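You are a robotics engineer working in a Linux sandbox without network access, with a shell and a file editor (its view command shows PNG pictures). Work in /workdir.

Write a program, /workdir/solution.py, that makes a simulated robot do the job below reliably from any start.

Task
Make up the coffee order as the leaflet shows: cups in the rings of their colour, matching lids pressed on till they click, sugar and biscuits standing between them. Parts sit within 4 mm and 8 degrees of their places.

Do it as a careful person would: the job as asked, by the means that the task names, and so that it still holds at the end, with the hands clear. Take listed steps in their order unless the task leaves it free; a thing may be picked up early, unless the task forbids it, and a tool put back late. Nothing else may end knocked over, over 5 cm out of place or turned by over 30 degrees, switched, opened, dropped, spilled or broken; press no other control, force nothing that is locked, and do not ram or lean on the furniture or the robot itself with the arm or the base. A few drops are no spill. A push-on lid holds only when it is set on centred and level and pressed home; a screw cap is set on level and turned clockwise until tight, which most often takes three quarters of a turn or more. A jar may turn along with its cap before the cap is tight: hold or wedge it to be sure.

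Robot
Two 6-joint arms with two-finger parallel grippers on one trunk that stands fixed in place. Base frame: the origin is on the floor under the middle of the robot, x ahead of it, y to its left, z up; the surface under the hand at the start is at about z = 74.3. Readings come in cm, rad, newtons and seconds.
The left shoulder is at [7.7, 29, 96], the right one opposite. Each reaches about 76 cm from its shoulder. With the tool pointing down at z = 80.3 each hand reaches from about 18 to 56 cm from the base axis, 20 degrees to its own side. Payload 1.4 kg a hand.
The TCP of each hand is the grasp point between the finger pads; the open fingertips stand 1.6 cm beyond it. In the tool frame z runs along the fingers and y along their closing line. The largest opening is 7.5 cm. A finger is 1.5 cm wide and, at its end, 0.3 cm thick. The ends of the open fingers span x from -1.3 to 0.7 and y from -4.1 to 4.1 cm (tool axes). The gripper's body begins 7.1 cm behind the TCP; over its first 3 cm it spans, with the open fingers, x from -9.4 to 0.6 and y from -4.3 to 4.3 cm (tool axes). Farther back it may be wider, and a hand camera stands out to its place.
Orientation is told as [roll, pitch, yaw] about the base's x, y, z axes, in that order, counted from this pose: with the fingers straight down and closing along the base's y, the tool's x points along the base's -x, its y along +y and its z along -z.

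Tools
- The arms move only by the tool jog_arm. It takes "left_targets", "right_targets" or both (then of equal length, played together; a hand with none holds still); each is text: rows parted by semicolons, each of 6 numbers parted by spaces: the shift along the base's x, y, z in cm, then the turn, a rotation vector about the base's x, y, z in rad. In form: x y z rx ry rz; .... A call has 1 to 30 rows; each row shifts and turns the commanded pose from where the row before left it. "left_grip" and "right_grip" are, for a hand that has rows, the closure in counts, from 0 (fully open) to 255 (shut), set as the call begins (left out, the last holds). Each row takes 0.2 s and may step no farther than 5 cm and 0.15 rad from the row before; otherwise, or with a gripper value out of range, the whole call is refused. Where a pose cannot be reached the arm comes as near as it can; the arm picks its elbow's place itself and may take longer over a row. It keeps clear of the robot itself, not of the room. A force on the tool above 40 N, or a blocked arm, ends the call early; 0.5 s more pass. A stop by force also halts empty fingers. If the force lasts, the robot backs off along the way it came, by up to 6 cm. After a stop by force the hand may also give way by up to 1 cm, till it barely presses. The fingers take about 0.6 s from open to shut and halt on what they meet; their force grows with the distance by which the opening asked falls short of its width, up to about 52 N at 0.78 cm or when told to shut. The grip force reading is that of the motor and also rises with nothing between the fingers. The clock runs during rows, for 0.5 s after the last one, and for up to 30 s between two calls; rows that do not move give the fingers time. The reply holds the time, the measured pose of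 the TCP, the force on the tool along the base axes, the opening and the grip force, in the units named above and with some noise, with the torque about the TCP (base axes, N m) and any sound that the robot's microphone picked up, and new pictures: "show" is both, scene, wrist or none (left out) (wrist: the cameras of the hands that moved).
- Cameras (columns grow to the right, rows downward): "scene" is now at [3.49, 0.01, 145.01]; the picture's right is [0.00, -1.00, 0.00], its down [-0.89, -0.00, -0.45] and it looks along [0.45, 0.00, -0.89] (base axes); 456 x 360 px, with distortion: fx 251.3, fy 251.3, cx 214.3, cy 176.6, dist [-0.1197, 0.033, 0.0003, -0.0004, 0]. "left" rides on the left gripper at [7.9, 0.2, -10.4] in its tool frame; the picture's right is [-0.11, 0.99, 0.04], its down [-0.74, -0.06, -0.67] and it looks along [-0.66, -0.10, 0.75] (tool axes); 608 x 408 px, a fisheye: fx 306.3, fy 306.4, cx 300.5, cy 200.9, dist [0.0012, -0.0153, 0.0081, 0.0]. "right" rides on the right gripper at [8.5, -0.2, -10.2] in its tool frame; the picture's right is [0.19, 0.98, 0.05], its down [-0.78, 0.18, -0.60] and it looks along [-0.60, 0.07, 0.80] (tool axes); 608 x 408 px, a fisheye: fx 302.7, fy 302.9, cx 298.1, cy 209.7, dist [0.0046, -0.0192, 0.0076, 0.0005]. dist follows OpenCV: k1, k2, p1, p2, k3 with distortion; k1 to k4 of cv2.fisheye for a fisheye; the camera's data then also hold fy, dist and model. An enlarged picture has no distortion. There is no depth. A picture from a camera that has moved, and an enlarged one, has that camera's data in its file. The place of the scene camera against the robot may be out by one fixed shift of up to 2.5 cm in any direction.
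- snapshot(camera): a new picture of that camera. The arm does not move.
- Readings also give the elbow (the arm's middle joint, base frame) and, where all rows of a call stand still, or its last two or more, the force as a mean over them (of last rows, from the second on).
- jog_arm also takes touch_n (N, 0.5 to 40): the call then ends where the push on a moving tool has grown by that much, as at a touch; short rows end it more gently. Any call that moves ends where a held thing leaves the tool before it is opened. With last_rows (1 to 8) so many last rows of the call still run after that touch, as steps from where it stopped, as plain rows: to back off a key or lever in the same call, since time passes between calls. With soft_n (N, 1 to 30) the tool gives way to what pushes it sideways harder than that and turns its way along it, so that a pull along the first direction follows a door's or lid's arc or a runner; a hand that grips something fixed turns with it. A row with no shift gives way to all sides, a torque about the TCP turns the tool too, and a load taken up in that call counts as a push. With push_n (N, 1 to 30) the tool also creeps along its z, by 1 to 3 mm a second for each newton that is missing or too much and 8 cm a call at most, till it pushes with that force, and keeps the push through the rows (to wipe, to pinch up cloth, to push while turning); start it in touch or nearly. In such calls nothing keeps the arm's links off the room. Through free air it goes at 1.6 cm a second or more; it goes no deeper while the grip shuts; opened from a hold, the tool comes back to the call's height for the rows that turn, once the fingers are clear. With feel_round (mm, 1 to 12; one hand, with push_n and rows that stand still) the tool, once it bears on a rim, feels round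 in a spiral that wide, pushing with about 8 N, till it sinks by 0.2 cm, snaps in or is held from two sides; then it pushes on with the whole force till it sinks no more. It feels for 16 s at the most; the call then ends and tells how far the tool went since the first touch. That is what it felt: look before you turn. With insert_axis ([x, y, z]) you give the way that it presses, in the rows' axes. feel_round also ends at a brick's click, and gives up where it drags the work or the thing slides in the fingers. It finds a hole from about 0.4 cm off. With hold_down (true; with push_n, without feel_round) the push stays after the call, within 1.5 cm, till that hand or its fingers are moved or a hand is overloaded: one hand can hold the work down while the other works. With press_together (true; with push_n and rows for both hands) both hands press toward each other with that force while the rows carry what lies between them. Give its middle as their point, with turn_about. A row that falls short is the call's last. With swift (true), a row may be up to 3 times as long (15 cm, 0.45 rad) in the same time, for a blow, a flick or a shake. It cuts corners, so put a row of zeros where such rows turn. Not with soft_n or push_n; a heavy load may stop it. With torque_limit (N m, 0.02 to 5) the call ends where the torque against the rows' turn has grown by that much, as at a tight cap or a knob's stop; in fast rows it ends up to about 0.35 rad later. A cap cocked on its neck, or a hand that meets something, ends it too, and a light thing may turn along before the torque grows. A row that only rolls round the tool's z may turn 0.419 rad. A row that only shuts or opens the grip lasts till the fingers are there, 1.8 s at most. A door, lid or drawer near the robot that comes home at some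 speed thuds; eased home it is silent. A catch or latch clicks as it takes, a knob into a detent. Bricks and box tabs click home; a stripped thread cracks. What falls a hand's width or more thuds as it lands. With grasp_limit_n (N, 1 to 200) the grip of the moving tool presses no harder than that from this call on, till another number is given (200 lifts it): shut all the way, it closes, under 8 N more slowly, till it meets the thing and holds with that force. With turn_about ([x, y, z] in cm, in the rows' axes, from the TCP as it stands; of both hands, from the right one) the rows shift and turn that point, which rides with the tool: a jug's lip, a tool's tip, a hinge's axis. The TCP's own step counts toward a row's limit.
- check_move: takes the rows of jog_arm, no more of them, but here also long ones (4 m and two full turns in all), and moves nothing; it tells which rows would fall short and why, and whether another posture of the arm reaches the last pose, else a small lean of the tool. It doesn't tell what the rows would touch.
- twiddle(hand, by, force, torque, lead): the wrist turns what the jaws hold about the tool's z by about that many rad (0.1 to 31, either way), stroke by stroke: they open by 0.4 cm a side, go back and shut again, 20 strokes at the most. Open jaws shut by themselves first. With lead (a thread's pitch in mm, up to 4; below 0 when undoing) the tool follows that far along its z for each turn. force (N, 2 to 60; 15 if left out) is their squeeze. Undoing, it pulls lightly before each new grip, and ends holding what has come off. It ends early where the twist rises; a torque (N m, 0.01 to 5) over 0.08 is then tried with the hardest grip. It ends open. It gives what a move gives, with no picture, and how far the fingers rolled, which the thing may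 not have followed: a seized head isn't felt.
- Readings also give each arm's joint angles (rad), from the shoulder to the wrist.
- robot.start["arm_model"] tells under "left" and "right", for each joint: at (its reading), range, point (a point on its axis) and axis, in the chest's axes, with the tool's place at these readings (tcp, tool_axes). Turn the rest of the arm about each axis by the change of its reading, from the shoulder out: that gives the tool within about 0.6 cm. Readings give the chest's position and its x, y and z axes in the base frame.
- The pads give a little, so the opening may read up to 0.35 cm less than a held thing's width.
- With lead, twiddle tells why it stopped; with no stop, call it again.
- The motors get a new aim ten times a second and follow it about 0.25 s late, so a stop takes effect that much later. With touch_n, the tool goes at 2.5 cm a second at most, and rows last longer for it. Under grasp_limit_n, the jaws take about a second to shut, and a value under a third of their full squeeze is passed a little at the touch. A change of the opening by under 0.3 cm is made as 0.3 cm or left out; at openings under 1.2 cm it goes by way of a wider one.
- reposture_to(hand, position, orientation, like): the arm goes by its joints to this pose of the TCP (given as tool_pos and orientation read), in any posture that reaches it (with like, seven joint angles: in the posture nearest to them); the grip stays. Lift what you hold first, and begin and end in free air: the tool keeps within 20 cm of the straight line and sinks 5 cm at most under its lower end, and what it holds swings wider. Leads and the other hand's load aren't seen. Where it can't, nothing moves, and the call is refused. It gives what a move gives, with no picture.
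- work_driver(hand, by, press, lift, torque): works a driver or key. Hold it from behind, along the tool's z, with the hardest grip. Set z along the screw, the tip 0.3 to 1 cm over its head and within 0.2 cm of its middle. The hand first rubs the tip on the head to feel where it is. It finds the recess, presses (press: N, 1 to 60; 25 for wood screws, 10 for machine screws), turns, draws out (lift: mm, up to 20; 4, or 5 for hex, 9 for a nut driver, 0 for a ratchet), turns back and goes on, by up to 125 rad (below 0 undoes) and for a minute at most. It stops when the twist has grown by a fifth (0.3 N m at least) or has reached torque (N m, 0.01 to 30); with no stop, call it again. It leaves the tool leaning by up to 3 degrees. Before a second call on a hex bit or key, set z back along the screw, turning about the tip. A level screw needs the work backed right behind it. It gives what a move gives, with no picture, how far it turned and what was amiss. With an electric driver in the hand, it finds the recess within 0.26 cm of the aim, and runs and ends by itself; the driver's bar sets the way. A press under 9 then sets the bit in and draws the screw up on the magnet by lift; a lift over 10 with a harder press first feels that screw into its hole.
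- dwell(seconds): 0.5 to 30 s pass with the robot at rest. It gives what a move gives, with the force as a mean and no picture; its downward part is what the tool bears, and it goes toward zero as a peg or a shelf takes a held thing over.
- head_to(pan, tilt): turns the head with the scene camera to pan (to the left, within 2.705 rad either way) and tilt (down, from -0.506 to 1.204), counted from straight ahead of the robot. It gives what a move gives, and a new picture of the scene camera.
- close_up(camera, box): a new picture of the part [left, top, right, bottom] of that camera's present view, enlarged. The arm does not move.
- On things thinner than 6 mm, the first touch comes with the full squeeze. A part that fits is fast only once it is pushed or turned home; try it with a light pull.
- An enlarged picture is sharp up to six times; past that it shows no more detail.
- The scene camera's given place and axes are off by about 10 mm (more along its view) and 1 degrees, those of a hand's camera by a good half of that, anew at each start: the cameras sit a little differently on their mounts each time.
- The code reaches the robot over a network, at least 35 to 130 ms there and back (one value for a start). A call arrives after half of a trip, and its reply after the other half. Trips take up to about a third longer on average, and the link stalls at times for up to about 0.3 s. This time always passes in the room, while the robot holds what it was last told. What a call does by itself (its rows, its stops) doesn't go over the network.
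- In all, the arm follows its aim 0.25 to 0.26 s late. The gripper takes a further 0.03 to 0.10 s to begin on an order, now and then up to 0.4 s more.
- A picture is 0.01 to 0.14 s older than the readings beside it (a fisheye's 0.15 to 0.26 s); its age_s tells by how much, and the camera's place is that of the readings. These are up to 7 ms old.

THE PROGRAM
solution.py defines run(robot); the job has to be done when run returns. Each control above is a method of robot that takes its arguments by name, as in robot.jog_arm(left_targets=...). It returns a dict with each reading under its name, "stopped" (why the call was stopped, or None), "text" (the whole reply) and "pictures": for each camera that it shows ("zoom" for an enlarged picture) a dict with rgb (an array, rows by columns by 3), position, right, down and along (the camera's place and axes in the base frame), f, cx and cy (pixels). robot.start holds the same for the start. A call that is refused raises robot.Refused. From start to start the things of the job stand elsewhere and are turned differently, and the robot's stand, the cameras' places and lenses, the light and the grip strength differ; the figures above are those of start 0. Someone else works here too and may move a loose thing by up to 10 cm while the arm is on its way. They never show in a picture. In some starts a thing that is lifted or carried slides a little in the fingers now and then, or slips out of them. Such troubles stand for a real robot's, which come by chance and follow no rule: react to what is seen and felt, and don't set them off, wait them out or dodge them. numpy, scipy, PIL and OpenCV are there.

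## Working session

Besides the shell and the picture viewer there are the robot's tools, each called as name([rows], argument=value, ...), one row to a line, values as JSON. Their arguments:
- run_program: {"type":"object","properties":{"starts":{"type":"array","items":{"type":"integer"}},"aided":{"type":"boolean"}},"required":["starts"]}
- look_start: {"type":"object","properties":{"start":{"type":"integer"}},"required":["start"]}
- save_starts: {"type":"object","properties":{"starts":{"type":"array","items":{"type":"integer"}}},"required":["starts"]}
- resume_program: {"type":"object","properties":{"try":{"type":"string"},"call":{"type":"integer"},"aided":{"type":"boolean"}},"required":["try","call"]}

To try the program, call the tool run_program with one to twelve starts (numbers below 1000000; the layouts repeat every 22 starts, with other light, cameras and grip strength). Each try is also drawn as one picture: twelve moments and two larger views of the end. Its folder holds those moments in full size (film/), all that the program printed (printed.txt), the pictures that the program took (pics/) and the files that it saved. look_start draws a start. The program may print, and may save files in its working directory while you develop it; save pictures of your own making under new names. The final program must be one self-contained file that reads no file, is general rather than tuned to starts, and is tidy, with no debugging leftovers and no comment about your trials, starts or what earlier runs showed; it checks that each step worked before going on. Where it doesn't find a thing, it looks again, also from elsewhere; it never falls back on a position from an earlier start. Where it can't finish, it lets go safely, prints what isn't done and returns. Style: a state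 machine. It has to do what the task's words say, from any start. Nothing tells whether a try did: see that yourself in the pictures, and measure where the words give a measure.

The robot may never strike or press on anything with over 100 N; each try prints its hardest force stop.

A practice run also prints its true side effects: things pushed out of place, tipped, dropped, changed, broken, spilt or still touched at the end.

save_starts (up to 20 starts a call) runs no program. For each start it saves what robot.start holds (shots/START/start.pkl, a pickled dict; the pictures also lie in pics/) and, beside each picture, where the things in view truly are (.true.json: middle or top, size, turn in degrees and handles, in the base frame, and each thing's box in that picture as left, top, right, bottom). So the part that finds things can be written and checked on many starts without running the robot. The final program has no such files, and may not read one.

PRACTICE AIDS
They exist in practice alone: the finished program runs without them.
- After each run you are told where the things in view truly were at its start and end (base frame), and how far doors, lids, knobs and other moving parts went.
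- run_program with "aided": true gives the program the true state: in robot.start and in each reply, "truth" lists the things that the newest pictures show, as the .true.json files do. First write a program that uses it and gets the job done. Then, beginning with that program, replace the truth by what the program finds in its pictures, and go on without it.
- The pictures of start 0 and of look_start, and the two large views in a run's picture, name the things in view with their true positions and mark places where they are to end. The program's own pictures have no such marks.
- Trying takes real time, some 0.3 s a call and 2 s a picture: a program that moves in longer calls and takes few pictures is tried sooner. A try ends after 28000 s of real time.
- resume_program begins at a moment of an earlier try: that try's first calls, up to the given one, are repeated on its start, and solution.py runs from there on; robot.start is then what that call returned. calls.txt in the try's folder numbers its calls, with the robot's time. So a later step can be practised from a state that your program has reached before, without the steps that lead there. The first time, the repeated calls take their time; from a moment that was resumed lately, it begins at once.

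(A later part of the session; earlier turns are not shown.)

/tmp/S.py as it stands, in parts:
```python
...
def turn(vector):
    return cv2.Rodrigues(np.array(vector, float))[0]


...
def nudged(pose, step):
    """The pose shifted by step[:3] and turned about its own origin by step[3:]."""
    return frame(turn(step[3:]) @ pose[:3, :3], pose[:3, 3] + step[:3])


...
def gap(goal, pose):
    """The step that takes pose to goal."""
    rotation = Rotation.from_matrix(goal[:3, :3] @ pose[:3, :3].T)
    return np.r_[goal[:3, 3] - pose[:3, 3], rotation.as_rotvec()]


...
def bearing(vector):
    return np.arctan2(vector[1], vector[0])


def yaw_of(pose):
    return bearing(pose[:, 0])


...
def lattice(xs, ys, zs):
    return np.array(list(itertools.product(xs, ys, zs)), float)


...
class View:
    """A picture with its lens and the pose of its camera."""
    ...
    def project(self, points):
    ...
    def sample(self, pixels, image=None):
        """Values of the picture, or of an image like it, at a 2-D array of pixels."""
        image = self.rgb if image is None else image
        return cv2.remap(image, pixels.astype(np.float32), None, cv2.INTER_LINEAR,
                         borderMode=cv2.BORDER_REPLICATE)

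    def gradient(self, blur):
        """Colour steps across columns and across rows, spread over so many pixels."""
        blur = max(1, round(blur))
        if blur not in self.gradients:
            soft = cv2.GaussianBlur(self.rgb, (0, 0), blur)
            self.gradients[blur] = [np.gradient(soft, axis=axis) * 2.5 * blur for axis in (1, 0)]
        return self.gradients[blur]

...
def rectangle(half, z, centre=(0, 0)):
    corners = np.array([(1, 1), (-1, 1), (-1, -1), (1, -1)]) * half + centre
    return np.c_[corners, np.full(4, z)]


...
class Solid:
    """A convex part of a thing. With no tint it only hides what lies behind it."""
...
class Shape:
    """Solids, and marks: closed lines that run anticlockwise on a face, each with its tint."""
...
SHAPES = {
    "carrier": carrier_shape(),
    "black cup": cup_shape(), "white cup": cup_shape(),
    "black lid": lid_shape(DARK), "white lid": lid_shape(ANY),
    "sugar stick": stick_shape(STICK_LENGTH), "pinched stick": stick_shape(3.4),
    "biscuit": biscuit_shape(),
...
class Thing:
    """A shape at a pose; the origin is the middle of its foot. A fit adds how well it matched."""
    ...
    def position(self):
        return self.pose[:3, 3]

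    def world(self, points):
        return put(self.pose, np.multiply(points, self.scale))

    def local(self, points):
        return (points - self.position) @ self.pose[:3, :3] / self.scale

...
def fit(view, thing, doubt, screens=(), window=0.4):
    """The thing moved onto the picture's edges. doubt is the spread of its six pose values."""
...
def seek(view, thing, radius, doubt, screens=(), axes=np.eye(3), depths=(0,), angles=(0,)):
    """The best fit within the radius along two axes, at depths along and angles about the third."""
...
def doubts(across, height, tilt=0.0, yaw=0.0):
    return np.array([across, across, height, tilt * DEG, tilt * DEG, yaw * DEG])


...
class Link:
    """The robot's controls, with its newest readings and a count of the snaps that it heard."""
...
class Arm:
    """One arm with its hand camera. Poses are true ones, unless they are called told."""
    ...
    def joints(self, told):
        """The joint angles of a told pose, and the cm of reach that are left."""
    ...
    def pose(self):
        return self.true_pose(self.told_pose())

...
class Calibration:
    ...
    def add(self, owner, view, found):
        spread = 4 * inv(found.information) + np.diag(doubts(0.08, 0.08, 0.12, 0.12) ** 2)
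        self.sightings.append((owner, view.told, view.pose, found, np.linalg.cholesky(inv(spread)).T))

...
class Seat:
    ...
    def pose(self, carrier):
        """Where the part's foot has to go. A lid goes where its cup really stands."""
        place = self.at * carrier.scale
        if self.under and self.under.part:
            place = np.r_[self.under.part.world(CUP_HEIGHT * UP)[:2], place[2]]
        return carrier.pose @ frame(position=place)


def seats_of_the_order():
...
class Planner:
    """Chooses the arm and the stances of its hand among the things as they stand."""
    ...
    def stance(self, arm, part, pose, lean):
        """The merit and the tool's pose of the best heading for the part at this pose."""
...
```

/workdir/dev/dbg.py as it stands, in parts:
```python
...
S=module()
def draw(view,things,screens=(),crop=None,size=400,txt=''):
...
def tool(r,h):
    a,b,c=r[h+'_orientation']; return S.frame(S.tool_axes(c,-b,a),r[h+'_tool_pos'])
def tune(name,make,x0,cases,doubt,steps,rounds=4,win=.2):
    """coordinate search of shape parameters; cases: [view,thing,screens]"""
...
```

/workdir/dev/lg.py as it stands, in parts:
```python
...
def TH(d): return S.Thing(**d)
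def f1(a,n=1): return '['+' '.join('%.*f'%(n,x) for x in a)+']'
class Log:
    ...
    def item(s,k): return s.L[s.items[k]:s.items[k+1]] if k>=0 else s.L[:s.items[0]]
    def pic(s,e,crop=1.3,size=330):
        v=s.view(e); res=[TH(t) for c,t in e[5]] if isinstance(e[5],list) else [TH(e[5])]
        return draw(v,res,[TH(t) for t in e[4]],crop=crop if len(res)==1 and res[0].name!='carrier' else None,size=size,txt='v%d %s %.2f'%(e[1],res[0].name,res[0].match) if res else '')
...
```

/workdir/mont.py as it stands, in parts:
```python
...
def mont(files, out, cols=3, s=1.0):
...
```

View /workdir/v/a.png

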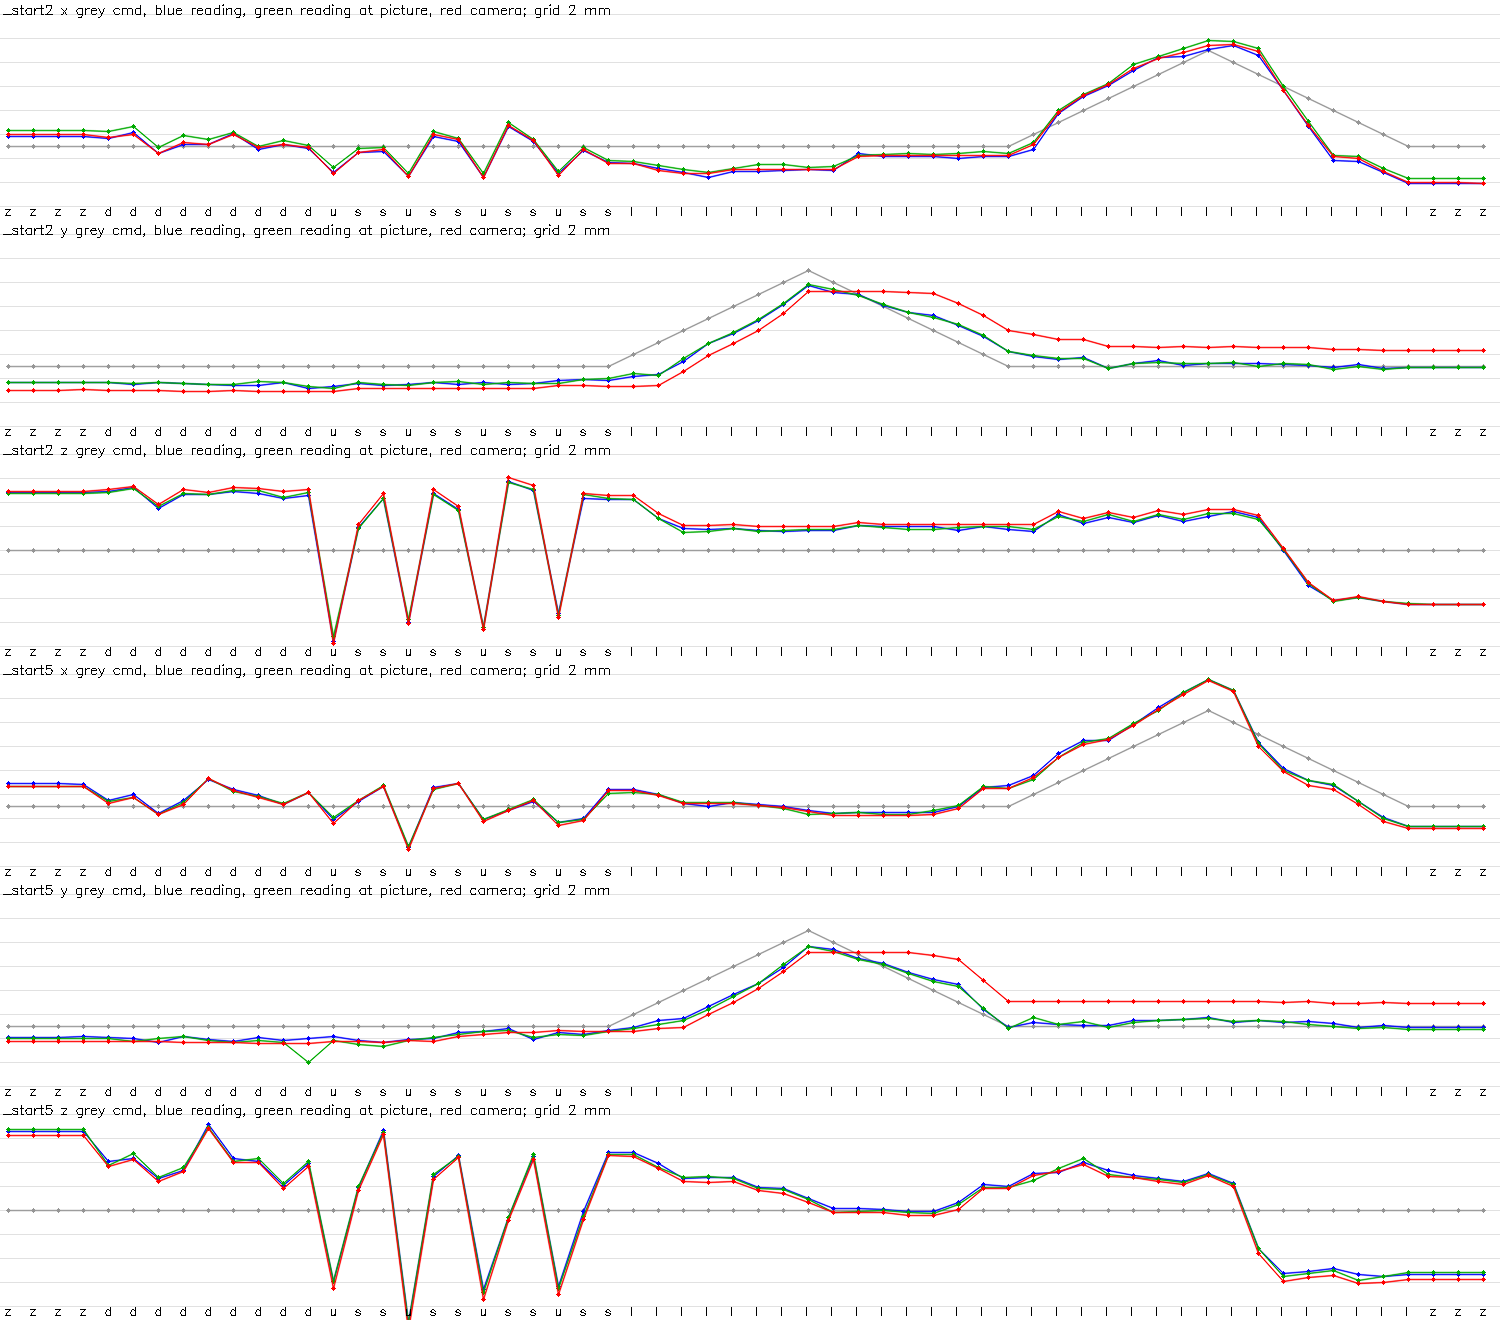

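```bash
cd /workdir/dev && export OMP_NUM_THREADS=1 && cat > t27.py <<'EOF'
from lg import *
g=Log('9:3'); E=[e for e in g.L if e[0]=='state' and e[2]=='choose']
for e in E[-2:]:
    print([(t['name'],f1(t['pose'][:3,3]),round(np.degrees(S.yaw_of(t['pose'])))) for t in e[6]])
e=E[-2]
class F: start=g.start
arms=[]
for i,h in enumerate(('left','right')):
    a=S.Arm(S.Link(F),h); a.errors,a.mount,a.told_mount,_=e[5][i]; arms.append(a)
car=TH(e[4]); loose=[TH(t) for t in e[6]]; seats=S.seats_of_the_order()
things=[car]+loose+[S.Thing(s.name,s.pose(car),car.scale) for s in seats if s.kind!='biscuit']
P=S.Planner(arms,car,things)
for b in [t for t in loose if t.kind=='biscuit']:
    a=arms[int(b.position[1]<0)]
    for lean in (25,30,34,38,42,46,50):
        print(a.name,lean,['%.1f'%P.stance(a,b,p,lean*S.DEG)[0] for p in [b.pose]+[s.pose(car) for s in seats if s.kind=='biscuit']])
ims=[]
for r,k in (('9:2',11),('9:2',12),('9:5',10),('9:9',10),('9:0',11)):
    g=Log(r); E=[e for e in g.item(k) if e[0] in('fit','seek') and e[3]['name']=='biscuit']
    ims+=[g.pic(E[1],size=480,crop=1.15)]
mont(ims[:3],'/workdir/v/a.png',3)
EOF
python3 t27.py
```

```text
[('caddy', '[65.2 29.7 73.8]', 89), ('caddy', '[65.8 -18.9 73.8]', 66), ('biscuit', '[66.8 -16.3 74.3]', 66), ('biscuit', '[65.0 27.1 74.3]', 89)]
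[('caddy', '[64.9 29.8 73.8]', 86), ('caddy', '[65.8 -18.9 73.8]', 66), ('biscuit', '[66.8 -16.3 74.3]', 66)]
right 25 ['-6.8', '1.5', '1.6']
right 30 ['-5.0', '1.5', '1.6']
right 34 ['-3.7', '1.5', '1.6']
right 38 ['-2.3', '1.5', '1.6']
right 42 ['-0.9', '1.5', '1.6']
right 46 ['0.4', '1.5', '1.6']
right 50 ['1.7', '1.5', '1.4']
left 25 ['-1.2', '1.6', '1.5']
left 30 ['1.0', '1.6', '1.5']
left 34 ['2.0', '1.6', '1.5']
left 38 ['2.0', '1.6', '1.5']
left 42 ['2.0', '1.6', '1.5']
left 46 ['2.0', '1.6', '1.5']
left 50 ['2.0', '1.4', '1.5']
```

View /workdir/v/a.png

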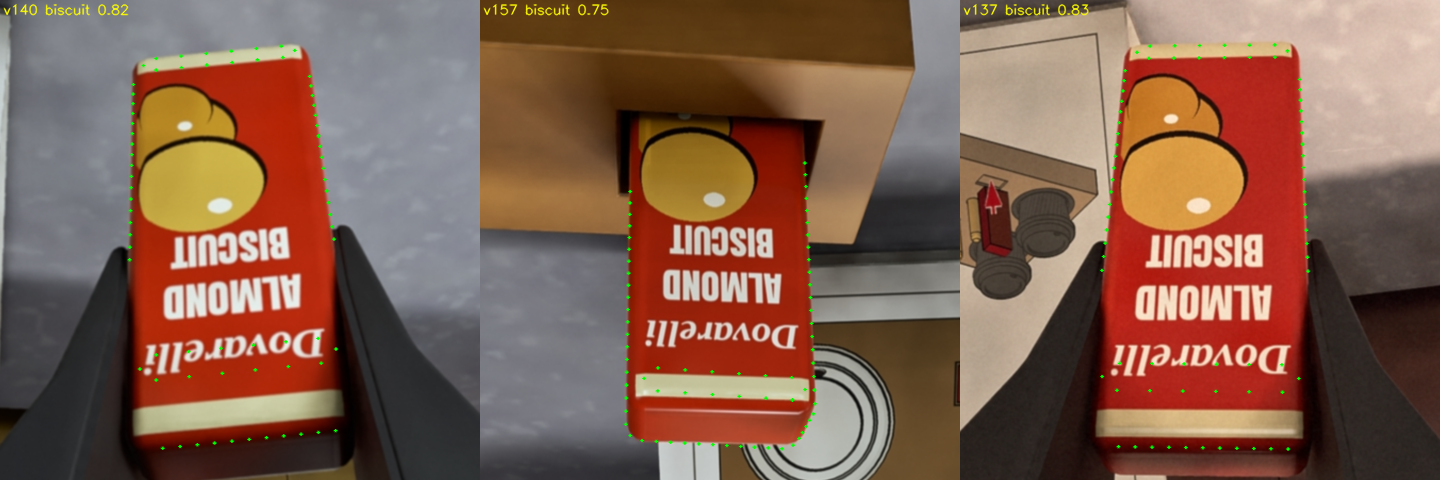

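```bash
cd /workdir/dev && export OMP_NUM_THREADS=1 && cat > hc.py <<'EOF'
from lg import *
import os
def cases(runs):
    """all fits of parts: (run,item,state,kind,picture,view pose,prior from grasp,screens,result)"""
    out=[]
    for r in runs:
        f='/tmp/hc_%s.pkl'%r.replace(':','_')
        if not os.path.exists(f):
            g=Log(r); C=[]
            for k in range(len(g.items)-1):
                st=None; first=None; seen=set(); pecked=False
                for e in g.item(k):
                    if e[0]=='state': st=e[2]; pecked|=st=='insert'
                    if e[0] in('fit','seek') and e[3]['name']!='carrier' and st!='survey' and e[1] not in seen:
                        seen.add(e[1]); p=dict(e[3])
                        if st in('grasp','aim'):
                            if first is None: first=S.inv(e[2])@p['pose']
                            p['pose']=e[2]@first
                        C.append(dict(run=r,item=k,state=st,pecked=pecked,pic=g.V[e[1]][1],n=e[1],pose=e[2],prior=p,screens=e[4],result=e[5]))
            pickle.dump(C,open(f,'wb'))
        out+=pickle.load(open(f,'rb'))
    return out
def load(c):
    v=S.View(c['pic']); v.pose=c['pose']; fix=lambda t:TH({**t,'name':t['name'].replace('pinched','sugar')})
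    return v,fix(c['prior']),[fix(t) for t in c['screens']]
R9=['9:%d'%s for s in (0,1,2,3,5,7,8,9)]
EOF
cat > t28.py <<'EOF'
from hc import *
C=[c for c in cases(R9) if c['state']=='grasp' and c['prior']['name']=='biscuit']
ims=[]
for c in C[:10]:
    v,t,sc=load(c); ims.append(draw(v,[t],sc,crop=1.15,size=310,txt=c['run']))
mont(ims,'/workdir/v/a.png',5)
EOF
python3 t28.py
```

```text
(no output)
```

View /workdir/v/a.png

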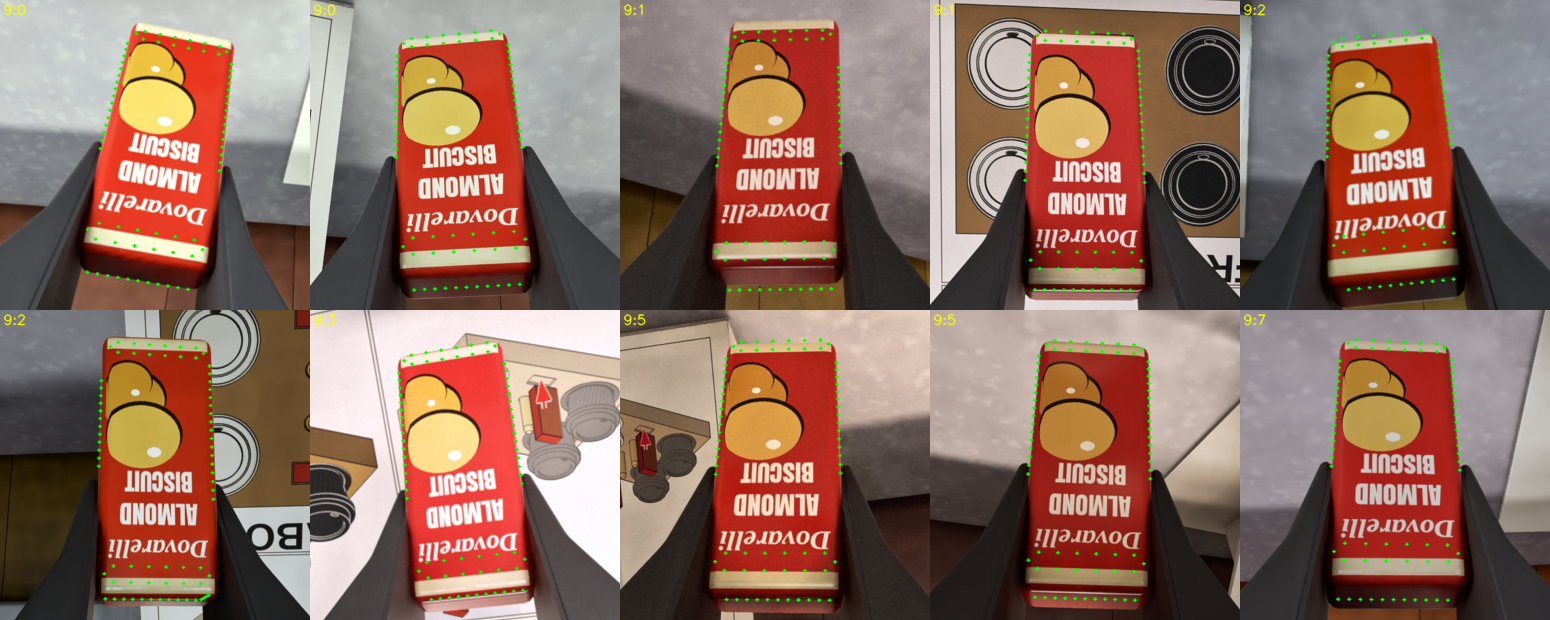

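```bash
cd /workdir/dev && export OMP_NUM_THREADS=1 && cat > t29.py <<'EOF'
from hc import *
A=[c for c in cases(R9) if c['prior']['name']=='biscuit' and not c['pecked']]
def make(p):
    x,y,L,a,b,c,d,bev=p
    body=[S.rectangle(h,z) for h in ((x,y-bev),(x-bev,y)) for z in (b,L-bev)]+[S.rectangle((x-bev,y-bev),L)]
    bands=[np.array([(1.3,y,lo),(-1.3,y,lo),(-1.3,y,hi),(1.3,y,hi)])*(s,s,1) for s in(1,-1) for lo,hi in((a,b),(c,d))]
    S.SHAPES['biscuit']=S.Shape([S.Solid(np.vstack(body),S.RED,.25),S.Solid(S.lattice((-x,x),(-y,y),(0,b)))],[(q,S.LIGHT) for q in bands])
make([1.5,.8,7.2,.22,.58,6.62,6.98,.16])
# profile along the front face under a side-edge fit with the tilt of the prior
for c in [c for c in A if c['state']=='grasp']:
    v,t,sc=load(c); f=S.seek(v,t,.6,S.doubts(.3,.3,.05,2),sc,depths=(-.3,0,.3))
    eye=f.local(v.pose[:3,3]); z=np.arange(-.5,8.5,.01); P=f.world(np.c_[0*z+1.05*np.sign(eye[1]),0*z+.8*np.sign(eye[1]),z]); col=v.sample(v.project(P)[None])[0]
    gch=np.gradient(col[:,1]); pk=lambda lo,hi,s:z[(z>lo)&(z<hi)][(s*gch)[(z>lo)&(z<hi)].argmax()]
    hd=S.bearing(f.position-v.pose[:3,3]); d=(f.position-t.position)@S.turn([0,0,hd])
    print(c['run'],'m%.2f'%f.match,'d',f1(d,2),'edges',f1([pk(-.2,.45,1),pk(.3,.85,-1),pk(6.35,6.85,1),pk(6.7,7.3,-1)],2),'eye',f1(eye))
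EOF
python3 t29.py
```

```text
9:0 m0.62 d [-0.04 0.04 0.10] edges [0.02 0.33 6.61 7.01] eye [-0.0 12.2 12.3]
9:0 m0.51 d [-0.11 -0.01 0.36] edges [0.20 0.50 6.63 7.01] eye [-0.1 10.6 11.7]
9:1 m0.79 d [-0.17 0.04 -0.07] edges [0.22 0.53 6.72 7.10] eye [1.0 12.0 11.5]
9:1 m0.79 d [-0.02 0.01 0.24] edges [0.21 0.53 6.71 7.08] eye [-1.0 13.4 9.6]
9:2 m0.52 d [0.66 -0.10 -0.44] edges [0.26 0.59 6.61 6.70] eye [1.0 12.8 13.6]
9:2 m0.81 d [-0.32 0.02 0.19] edges [0.15 0.48 6.68 7.05] eye [-1.7 13.4 8.7]
9:3 m0.74 d [-0.07 -0.02 -0.52] edges [0.21 0.73 6.65 7.08] eye [0.7 13.8 11.1]
9:5 m0.76 d [0.03 0.01 0.29] edges [0.24 0.43 6.68 7.06] eye [0.8 11.0 10.4]
9:5 m0.72 d [0.06 0.02 0.20] edges [0.18 0.48 6.70 7.08] eye [-0.0 12.9 11.2]
9:7 m0.65 d [0.18 -0.01 -0.49] edges [0.04 0.64 6.35 6.77] eye [-0.7 12.7 13.6]
9:7 m0.76 d [-0.03 0.03 0.16] edges [0.23 0.56 6.73 7.12] eye [1.3 9.8 12.2]
9:8 m0.64 d [0.09 0.01 -0.45] edges [-0.18 0.63 6.35 6.77] eye [-0.3 9.8 12.3]
9:8 m0.63 d [0.09 -0.05 0.35] edges [0.13 0.48 6.68 7.08] eye [-1.5 11.1 11.3]
9:9 m0.61 d [-0.11 -0.05 0.18] edges [0.14 0.39 6.63 7.02] eye [-1.5 11.4 12.2]
9:9 m0.81 d [0.29 0.07 0.13] edges [0.22 0.54 6.69 7.08] eye [1.0 11.8 12.5]
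```

```bash
cd /workdir/dev && export OMP_NUM_THREADS=1 && cat > t30.py <<'EOF'
from hc import *
A=[c for c in cases(R9) if c['prior']['name']=='biscuit' and not c['pecked']]
def make(p):
    y,L,a,b,c,d,bev,top=p; x=1.505
    body=[S.rectangle(h,z) for h in ((x,y-bev),(x-bev,y)) for z in (b,L-top)]+[S.rectangle((x-top,y-top),L)]
    bands=[np.array([(1.3,y,lo),(-1.3,y,lo),(-1.3,y,hi),(1.3,y,hi)])*(s,s,1) for s in(1,-1) for lo,hi in((a,b),(c,d))]
    S.SHAPES['biscuit']=S.Shape([S.Solid(np.vstack(body),S.RED,.25),S.Solid(S.lattice((-x,x),(-y,y),(0,b)))],[(q,S.LIGHT) for q in bands])
def mk(q): make([q[0],q[1],q[2],q[3],q[1]-q[3],q[1]-q[4],q[5],q[6]])
q=[.8,7.2,.16,.5,.12,.16,.1]; mk(q)
K=[]; P=[]
for c in A:
    if c['state']=='aim': continue
    v,t,sc=load(c)
    if c['state']=='approach': t=TH(c['result'])
    f=S.seek(v,t,.6,S.doubts(.3,.3,.05,2),sc,depths=(-.3,0,.3)); K.append([v,f,sc]); P.append((c,t))
q,res=tune('biscuit',mk,q,K,S.doubts(.3,.3,.2,2),[.04,.08,.04,.04,.04,.04,.04],rounds=3)
for (c,t),f,(v,_,sc) in zip(P,res,K):
    hd=S.bearing(f.position-v.pose[:3,3]); R=S.turn([0,0,hd]); d=(f.position-t.position)@R
    f2=S.fit(v,f,S.doubts(.5,.5,6,2),sc); g=S.gap(f2.pose,t.pose)
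    print(c['run'],c['state'][0],'m%.2f'%f.match,f1(d,2),'free tilt',f1(np.degrees(g[3:]@R)),end='   ' if c['state']=='approach' else '\n')
mont([draw(k[0],[f],k[2],crop=1.15,size=380) for k,f in list(zip(K,res))[:8]],'/workdir/v/a.png',4)
EOF
time python3 t30.py
```

```text
0 0.628 [0.76, 7.28, 0.2, 0.5, 0.12, 0.16, 0.1]
1 0.534 [0.784, 7.28, 0.176, 0.5, 0.096, 0.136, 0.124]
2 0.505 [0.798, 7.28, 0.19, 0.5, 0.096, 0.15, 0.138]
9:0 a m0.91 [0.30 0.02 -0.37] free tilt [-0.0 0.3 -1.1]   9:0 a m0.96 [0.09 -0.00 -0.21] free tilt [0.0 0.6 -0.4]   9:0 g m0.81 [-0.01 0.03 -0.10] free tilt [-0.4 0.6 -0.2]
9:0 a m0.99 [0.03 0.02 -0.17] free tilt [0.3 -0.1 0.8]   9:0 a m0.99 [0.04 0.02 -0.18] free tilt [0.3 -0.1 0.8]   9:0 g m0.87 [0.15 0.01 0.06] free tilt [0.3 0.1 -0.5]
9:1 a m0.96 [0.07 0.02 -0.20] free tilt [0.4 0.3 1.3]   9:1 g m0.96 [0.03 0.02 -0.22] free tilt [0.3 0.2 -0.1]
9:1 a m0.96 [0.07 -0.01 -0.14] free tilt [-0.1 0.5 -0.7]   9:1 g m0.97 [0.19 0.01 0.12] free tilt [-0.0 -0.2 -0.7]
9:2 a m0.96 [0.04 0.01 -0.17] free tilt [0.1 0.3 0.7]   9:2 g m0.88 [0.05 -0.02 0.28] free tilt [0.3 0.4 -0.1]
9:2 a m0.97 [-0.03 -0.02 -0.13] free tilt [-0.3 0.1 2.4]   9:2 a m0.97 [-0.07 -0.02 -0.10] free tilt [-0.2 0.3 4.5]   9:2 g m0.91 [-0.13 0.03 0.08] free tilt [-0.2 -0.5 2.1]
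9:3 a m0.97 [0.09 0.01 -0.15] free tilt [0.2 0.8 0.5]   9:3 g m0.93 [-0.04 -0.01 0.24] free tilt [0.3 -0.1 0.7]
9:5 a m0.96 [0.06 0.01 -0.18] free tilt [0.2 0.2 1.3]   9:5 g m0.89 [0.09 0.00 0.17] free tilt [0.1 -0.5 -1.3]
9:5 a m0.99 [0.06 -0.01 -0.16] free tilt [-0.1 0.4 -0.4]   9:5 g m0.96 [0.17 0.01 0.08] free tilt [-0.1 -0.4 -0.4]
9:7 a m0.97 [0.08 -0.01 -0.21] free tilt [-0.3 0.3 -0.9]   9:7 g m0.74 [0.18 -0.01 0.03] free tilt [-0.5 -0.0 0.0]
9:7 a m0.95 [0.06 0.02 -0.22] free tilt [0.2 0.1 0.8]   9:7 g m0.97 [0.11 0.03 0.02] free tilt [-0.0 -0.0 -0.6]
9:8 a m0.96 [0.05 -0.01 -0.21] free tilt [0.0 0.3 -0.7]   9:8 g m0.82 [0.13 0.01 0.07] free tilt [0.1 0.0 -0.3]
9:8 a m0.97 [-0.01 -0.02 -0.14] free tilt [-0.2 -0.0 1.4]   9:8 a m0.96 [-0.00 -0.02 -0.13] free tilt [-0.2 0.2 -1.1]   9:8 g m0.87 [0.24 -0.04 0.20] free tilt [-0.4 -0.3 0.8]
9:9 a m0.96 [0.01 -0.02 -0.16] free tilt [-0.3 0.0 1.9]   9:9 g m0.86 [0.04 -0.04 -0.03] free tilt [0.0 -0.1 0.4]
9:9 a m0.97 [0.15 0.01 -0.28] free tilt [0.6 -0.2 0.1]   9:9 g m0.94 [0.46 0.07 -0.05] free tilt [0.2 -0.6 -0.2]
real	0m23.547s
user	0m22.481s
sys	0m0.971s
```

View /workdir/v/a.png

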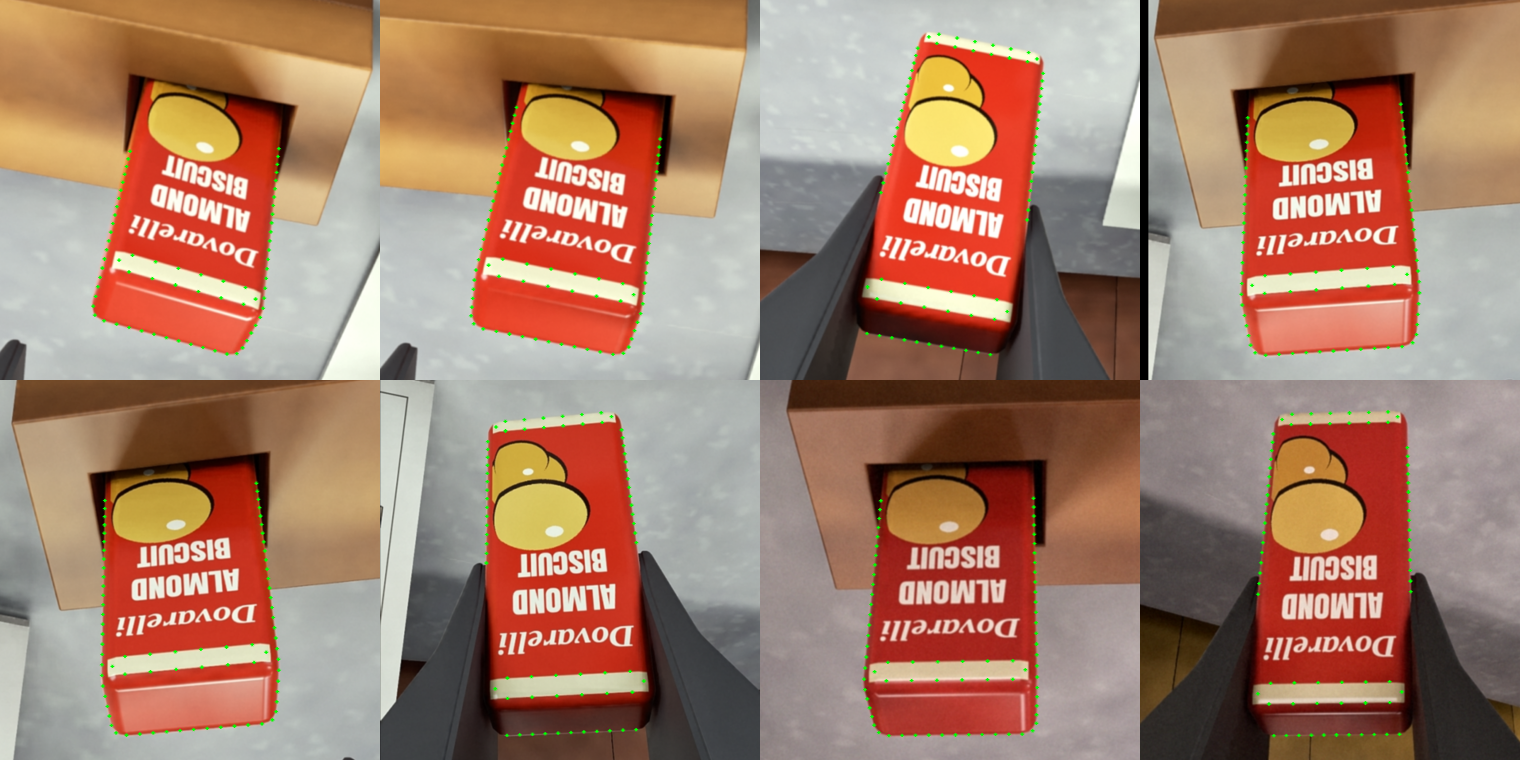

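```bash
cd /workdir/dev && export OMP_NUM_THREADS=1 && cat > t31.py <<'EOF'
from lg import *
for r in ['9:%d'%s for s in (0,1,2,3,5,7,8,9)]:
  g=Log(r); o=r
  for h in ('left','right'):
    class F: start=g.start
    a=S.Arm(S.Link(F),h); cmd=tool(g.start,h); s=np.zeros(6); D=[]; J=lambda p:a.joints(p)[0]
    for e in g.L:
        if e[0]=='call' and h+'_targets' in e[3]:
            if e[4]['stopped'] or any('out of reach' in k for k in e[4]): break
            c0=cmd
            for q in np.array([[float(x) for x in q.split()] for q in e[3][h+'_targets'].split(';')]):
                n=S.nudged(cmd,q); s=np.clip(s+J(n)-J(cmd),-.02,.02); cmd=n
            if e[4][h+'_ft_force'][2]<3: D.append([s*(abs(J(cmd)-J(c0))>.01),J(cmd)-J(tool(e[4],h))])
    D=np.array(D)*1000
    up=[np.median(D[D[:,0,j]>19,1,j]) for j in range(6)]; dn=[np.median(D[D[:,0,j]<-19,1,j]) for j in range(6)]
    o+='  half %s mid %s'%(f1((np.array(up)-dn)/2),f1((np.array(up)+dn)/2,0))
  print(o)
EOF
python3 t31.py
cat > t32.py <<'EOF'
from hc import *
A=[c for c in cases(['10:0','10:3','10:4','10:1']) if 'stick' in c['prior']['name'] and not c['pecked'] and (c['run'],c['item']) not in(('10:3',0),('10:1',1))]
ims=[]
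for c in A:
    if c['state']=='grasp' or c['state']=='aim' and c['run'] in('10:0',):
        v,t,sc=load(c); f=S.fit(v,t,S.doubts(.15,.1,.3),sc); ims.append(draw(v,[f],sc,crop=1.1,size=310,txt=c['run']+' %.2f '%f.match+f1(f.position-t.position,2)))
mont(ims,'/workdir/v/a.png',5)
EOF
python3 t32.py
```

```text
9:0  half [2.8 5.7 4.2 5.1 6.7 3.5] mid [0 2 -2 -2 0 1]  half [2.3 4.2 3.2 5.1 5.9 3.3] mid [0 0 -4 1 0 1]
9:1  half [1.9 7.2 4.0 5.8 3.6 1.7] mid [0 -2 -5 3 -1 2]  half [2.2 6.6 2.7 5.5 3.9 4.6] mid [0 1 -5 3 -1 -1]
9:2  half [4.1 4.4 6.5 5.5 4.2 3.6] mid [1 -3 1 -2 -1 2]  half [2.6 7.3 4.0 6.9 6.2 0.6] mid [0 -2 -10 8 2 0]
9:3  half [4.7 6.1 2.4 5.0 3.9 2.1] mid [4 -2 3 -3 -0 3]  half [0.5 5.6 5.5 4.1 3.8 2.8] mid [-1 2 -3 1 1 -1]
9:5  half [5.9 5.3 3.5 6.2 3.9 6.5] mid [-1 -3 1 -2 2 -4]  half [2.9 7.4 3.2 5.2 2.6 3.5] mid [-0 -3 3 -6 -2 2]
9:7  half [2.6 5.2 3.3 3.0 3.6 1.9] mid [3 -0 -5 5 -1 1]  half [4.3 5.8 4.3 7.9 5.5 4.0] mid [1 -2 -2 -1 -1 2]
9:8  half [4.5 7.5 3.1 5.2 4.6 3.6] mid [2 1 -6 9 -0 4]  half [3.3 4.4 3.2 5.1 3.9 4.1] mid [0 -2 0 -2 0 1]
9:9  half [3.0 5.2 2.7 3.6 4.2 1.9] mid [1 -5 -0 1 -2 1]  half [3.4 4.2 4.1 5.7 3.7 3.7] mid [-1 -2 -2 2 4 -2]
```

View /workdir/v/a.png

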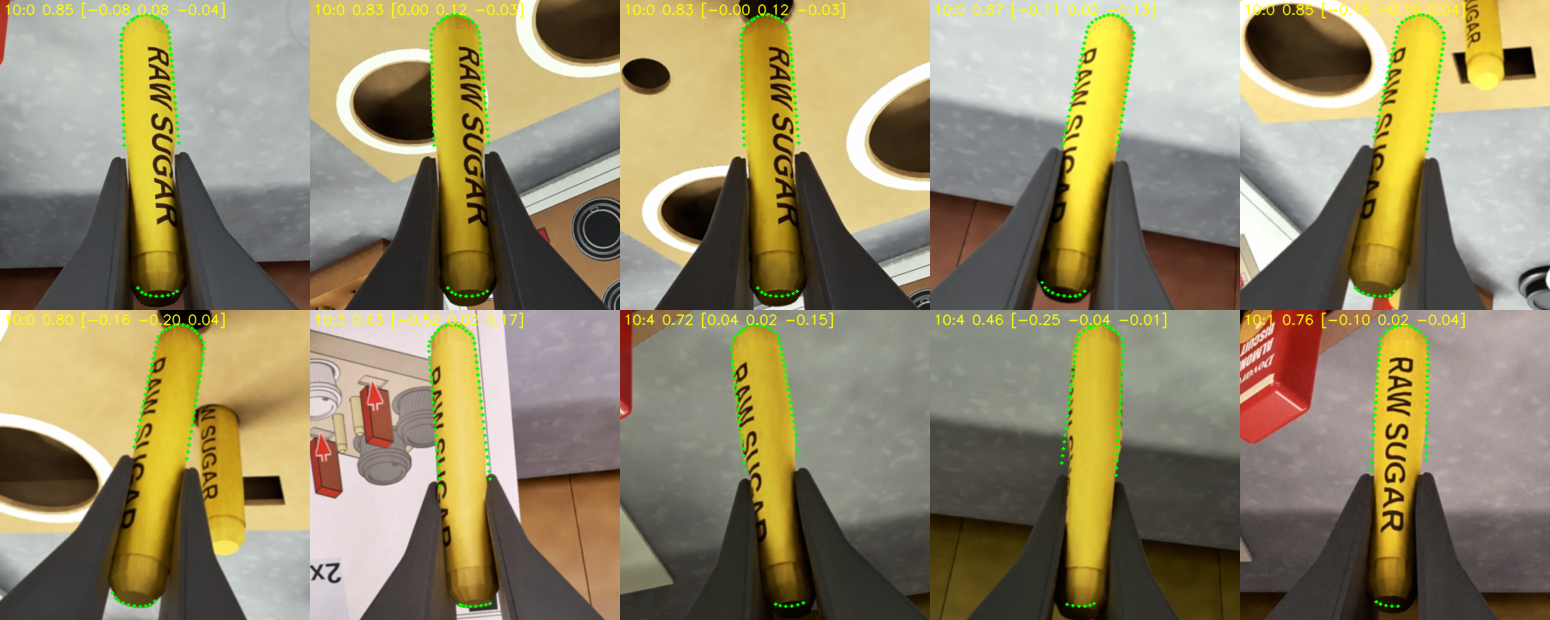

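```bash
cd /workdir/dev && export OMP_NUM_THREADS=1 && cat > t33.py <<'EOF'
from hc import *
A=[c for c in cases(R9) if not c['pecked']]
ims=[]
for nm in ('black cup','white cup','black lid','white lid'):
    for st in ('approach','grasp','aim','release'):
        R=[]; done=set()
        for c in A:
            if c['prior']['name']==nm and c['state']==st and (c['run'],c['item']) not in done:
                done.add((c['run'],c['item'])); v,t,sc=load(c)
                if st=='approach':
                    if c['result']['match']<.45: continue
                    t=TH(c['result'])
                f=S.fit(v,t,S.doubts(.3,.3,.2),sc,window=.5); f=S.fit(v,f,S.doubts(.3,.3,5),sc,window=.3)
                Q=S.turn([0,0,S.bearing(f.position-v.pose[:3,3])]); g=S.gap(f.pose,t.pose); R.append(np.r_[g[:3]@Q,np.degrees(g[3:]@Q)[:2],f.match])
                if st=='aim' and (f.match<.8 or abs(R[-1][4])>1.5) and len(ims)<10: ims.append(draw(v,[f],sc,crop=1.15,size=310,txt=f1(R[-1][3:],2)))
        R=np.array(R); m=np.median(R,0); print(nm,st,len(R),'med',f1(m,2),'mad',f1(1.48*np.median(abs(R-m),0),2),'max',f1(abs(R-m).max(0),2))
mont(ims,'/workdir/v/a.png',5)
EOF
python3 t33.py
```

```text
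black cup approach 15 med [0.01 0.01 0.00 0.15 -0.36 0.99] mad [0.01 0.01 0.01 0.16 0.26 0.02] max [0.17 0.01 0.31 0.25 0.69 0.23]
black cup grasp 15 med [0.11 0.02 0.12 0.20 -0.84 0.97] mad [0.11 0.03 0.11 0.25 0.40 0.02] max [0.23 0.06 0.33 0.59 0.78 0.16]
black cup aim 15 med [0.07 0.02 0.13 0.17 -0.73 0.96] mad [0.09 0.05 0.10 0.27 0.59 0.02] max [0.18 0.06 0.21 0.56 2.14 0.04]
numpy/_core/fromnumeric.py:3860: RuntimeWarning: Mean of empty slice.
  return _methods._mean(a, axis=axis, dtype=dtype,
numpy/_core/_methods.py:144: RuntimeWarning: invalid value encountered in scalar divide
  ret = ret.dtype.type(ret / rcount)
Traceback (most recent call last):
  File "/workdir/dev/t33.py", line 16, in <module>
    R=np.array(R); m=np.median(R,0); print(nm,st,len(R),'med',f1(m,2),'mad',f1(1.48*np.median(abs(R-m),0),2),'max',f1(abs(R-m).max(0),2))
                                                              ~~^^^^^
  File "/workdir/dev/lg.py", line 5, in f1
    def f1(a,n=1): return '['+' '.join('%.*f'%(n,x) for x in a)+']'
                                                             ^
TypeError: 'numpy.float64' object is not iterable
```

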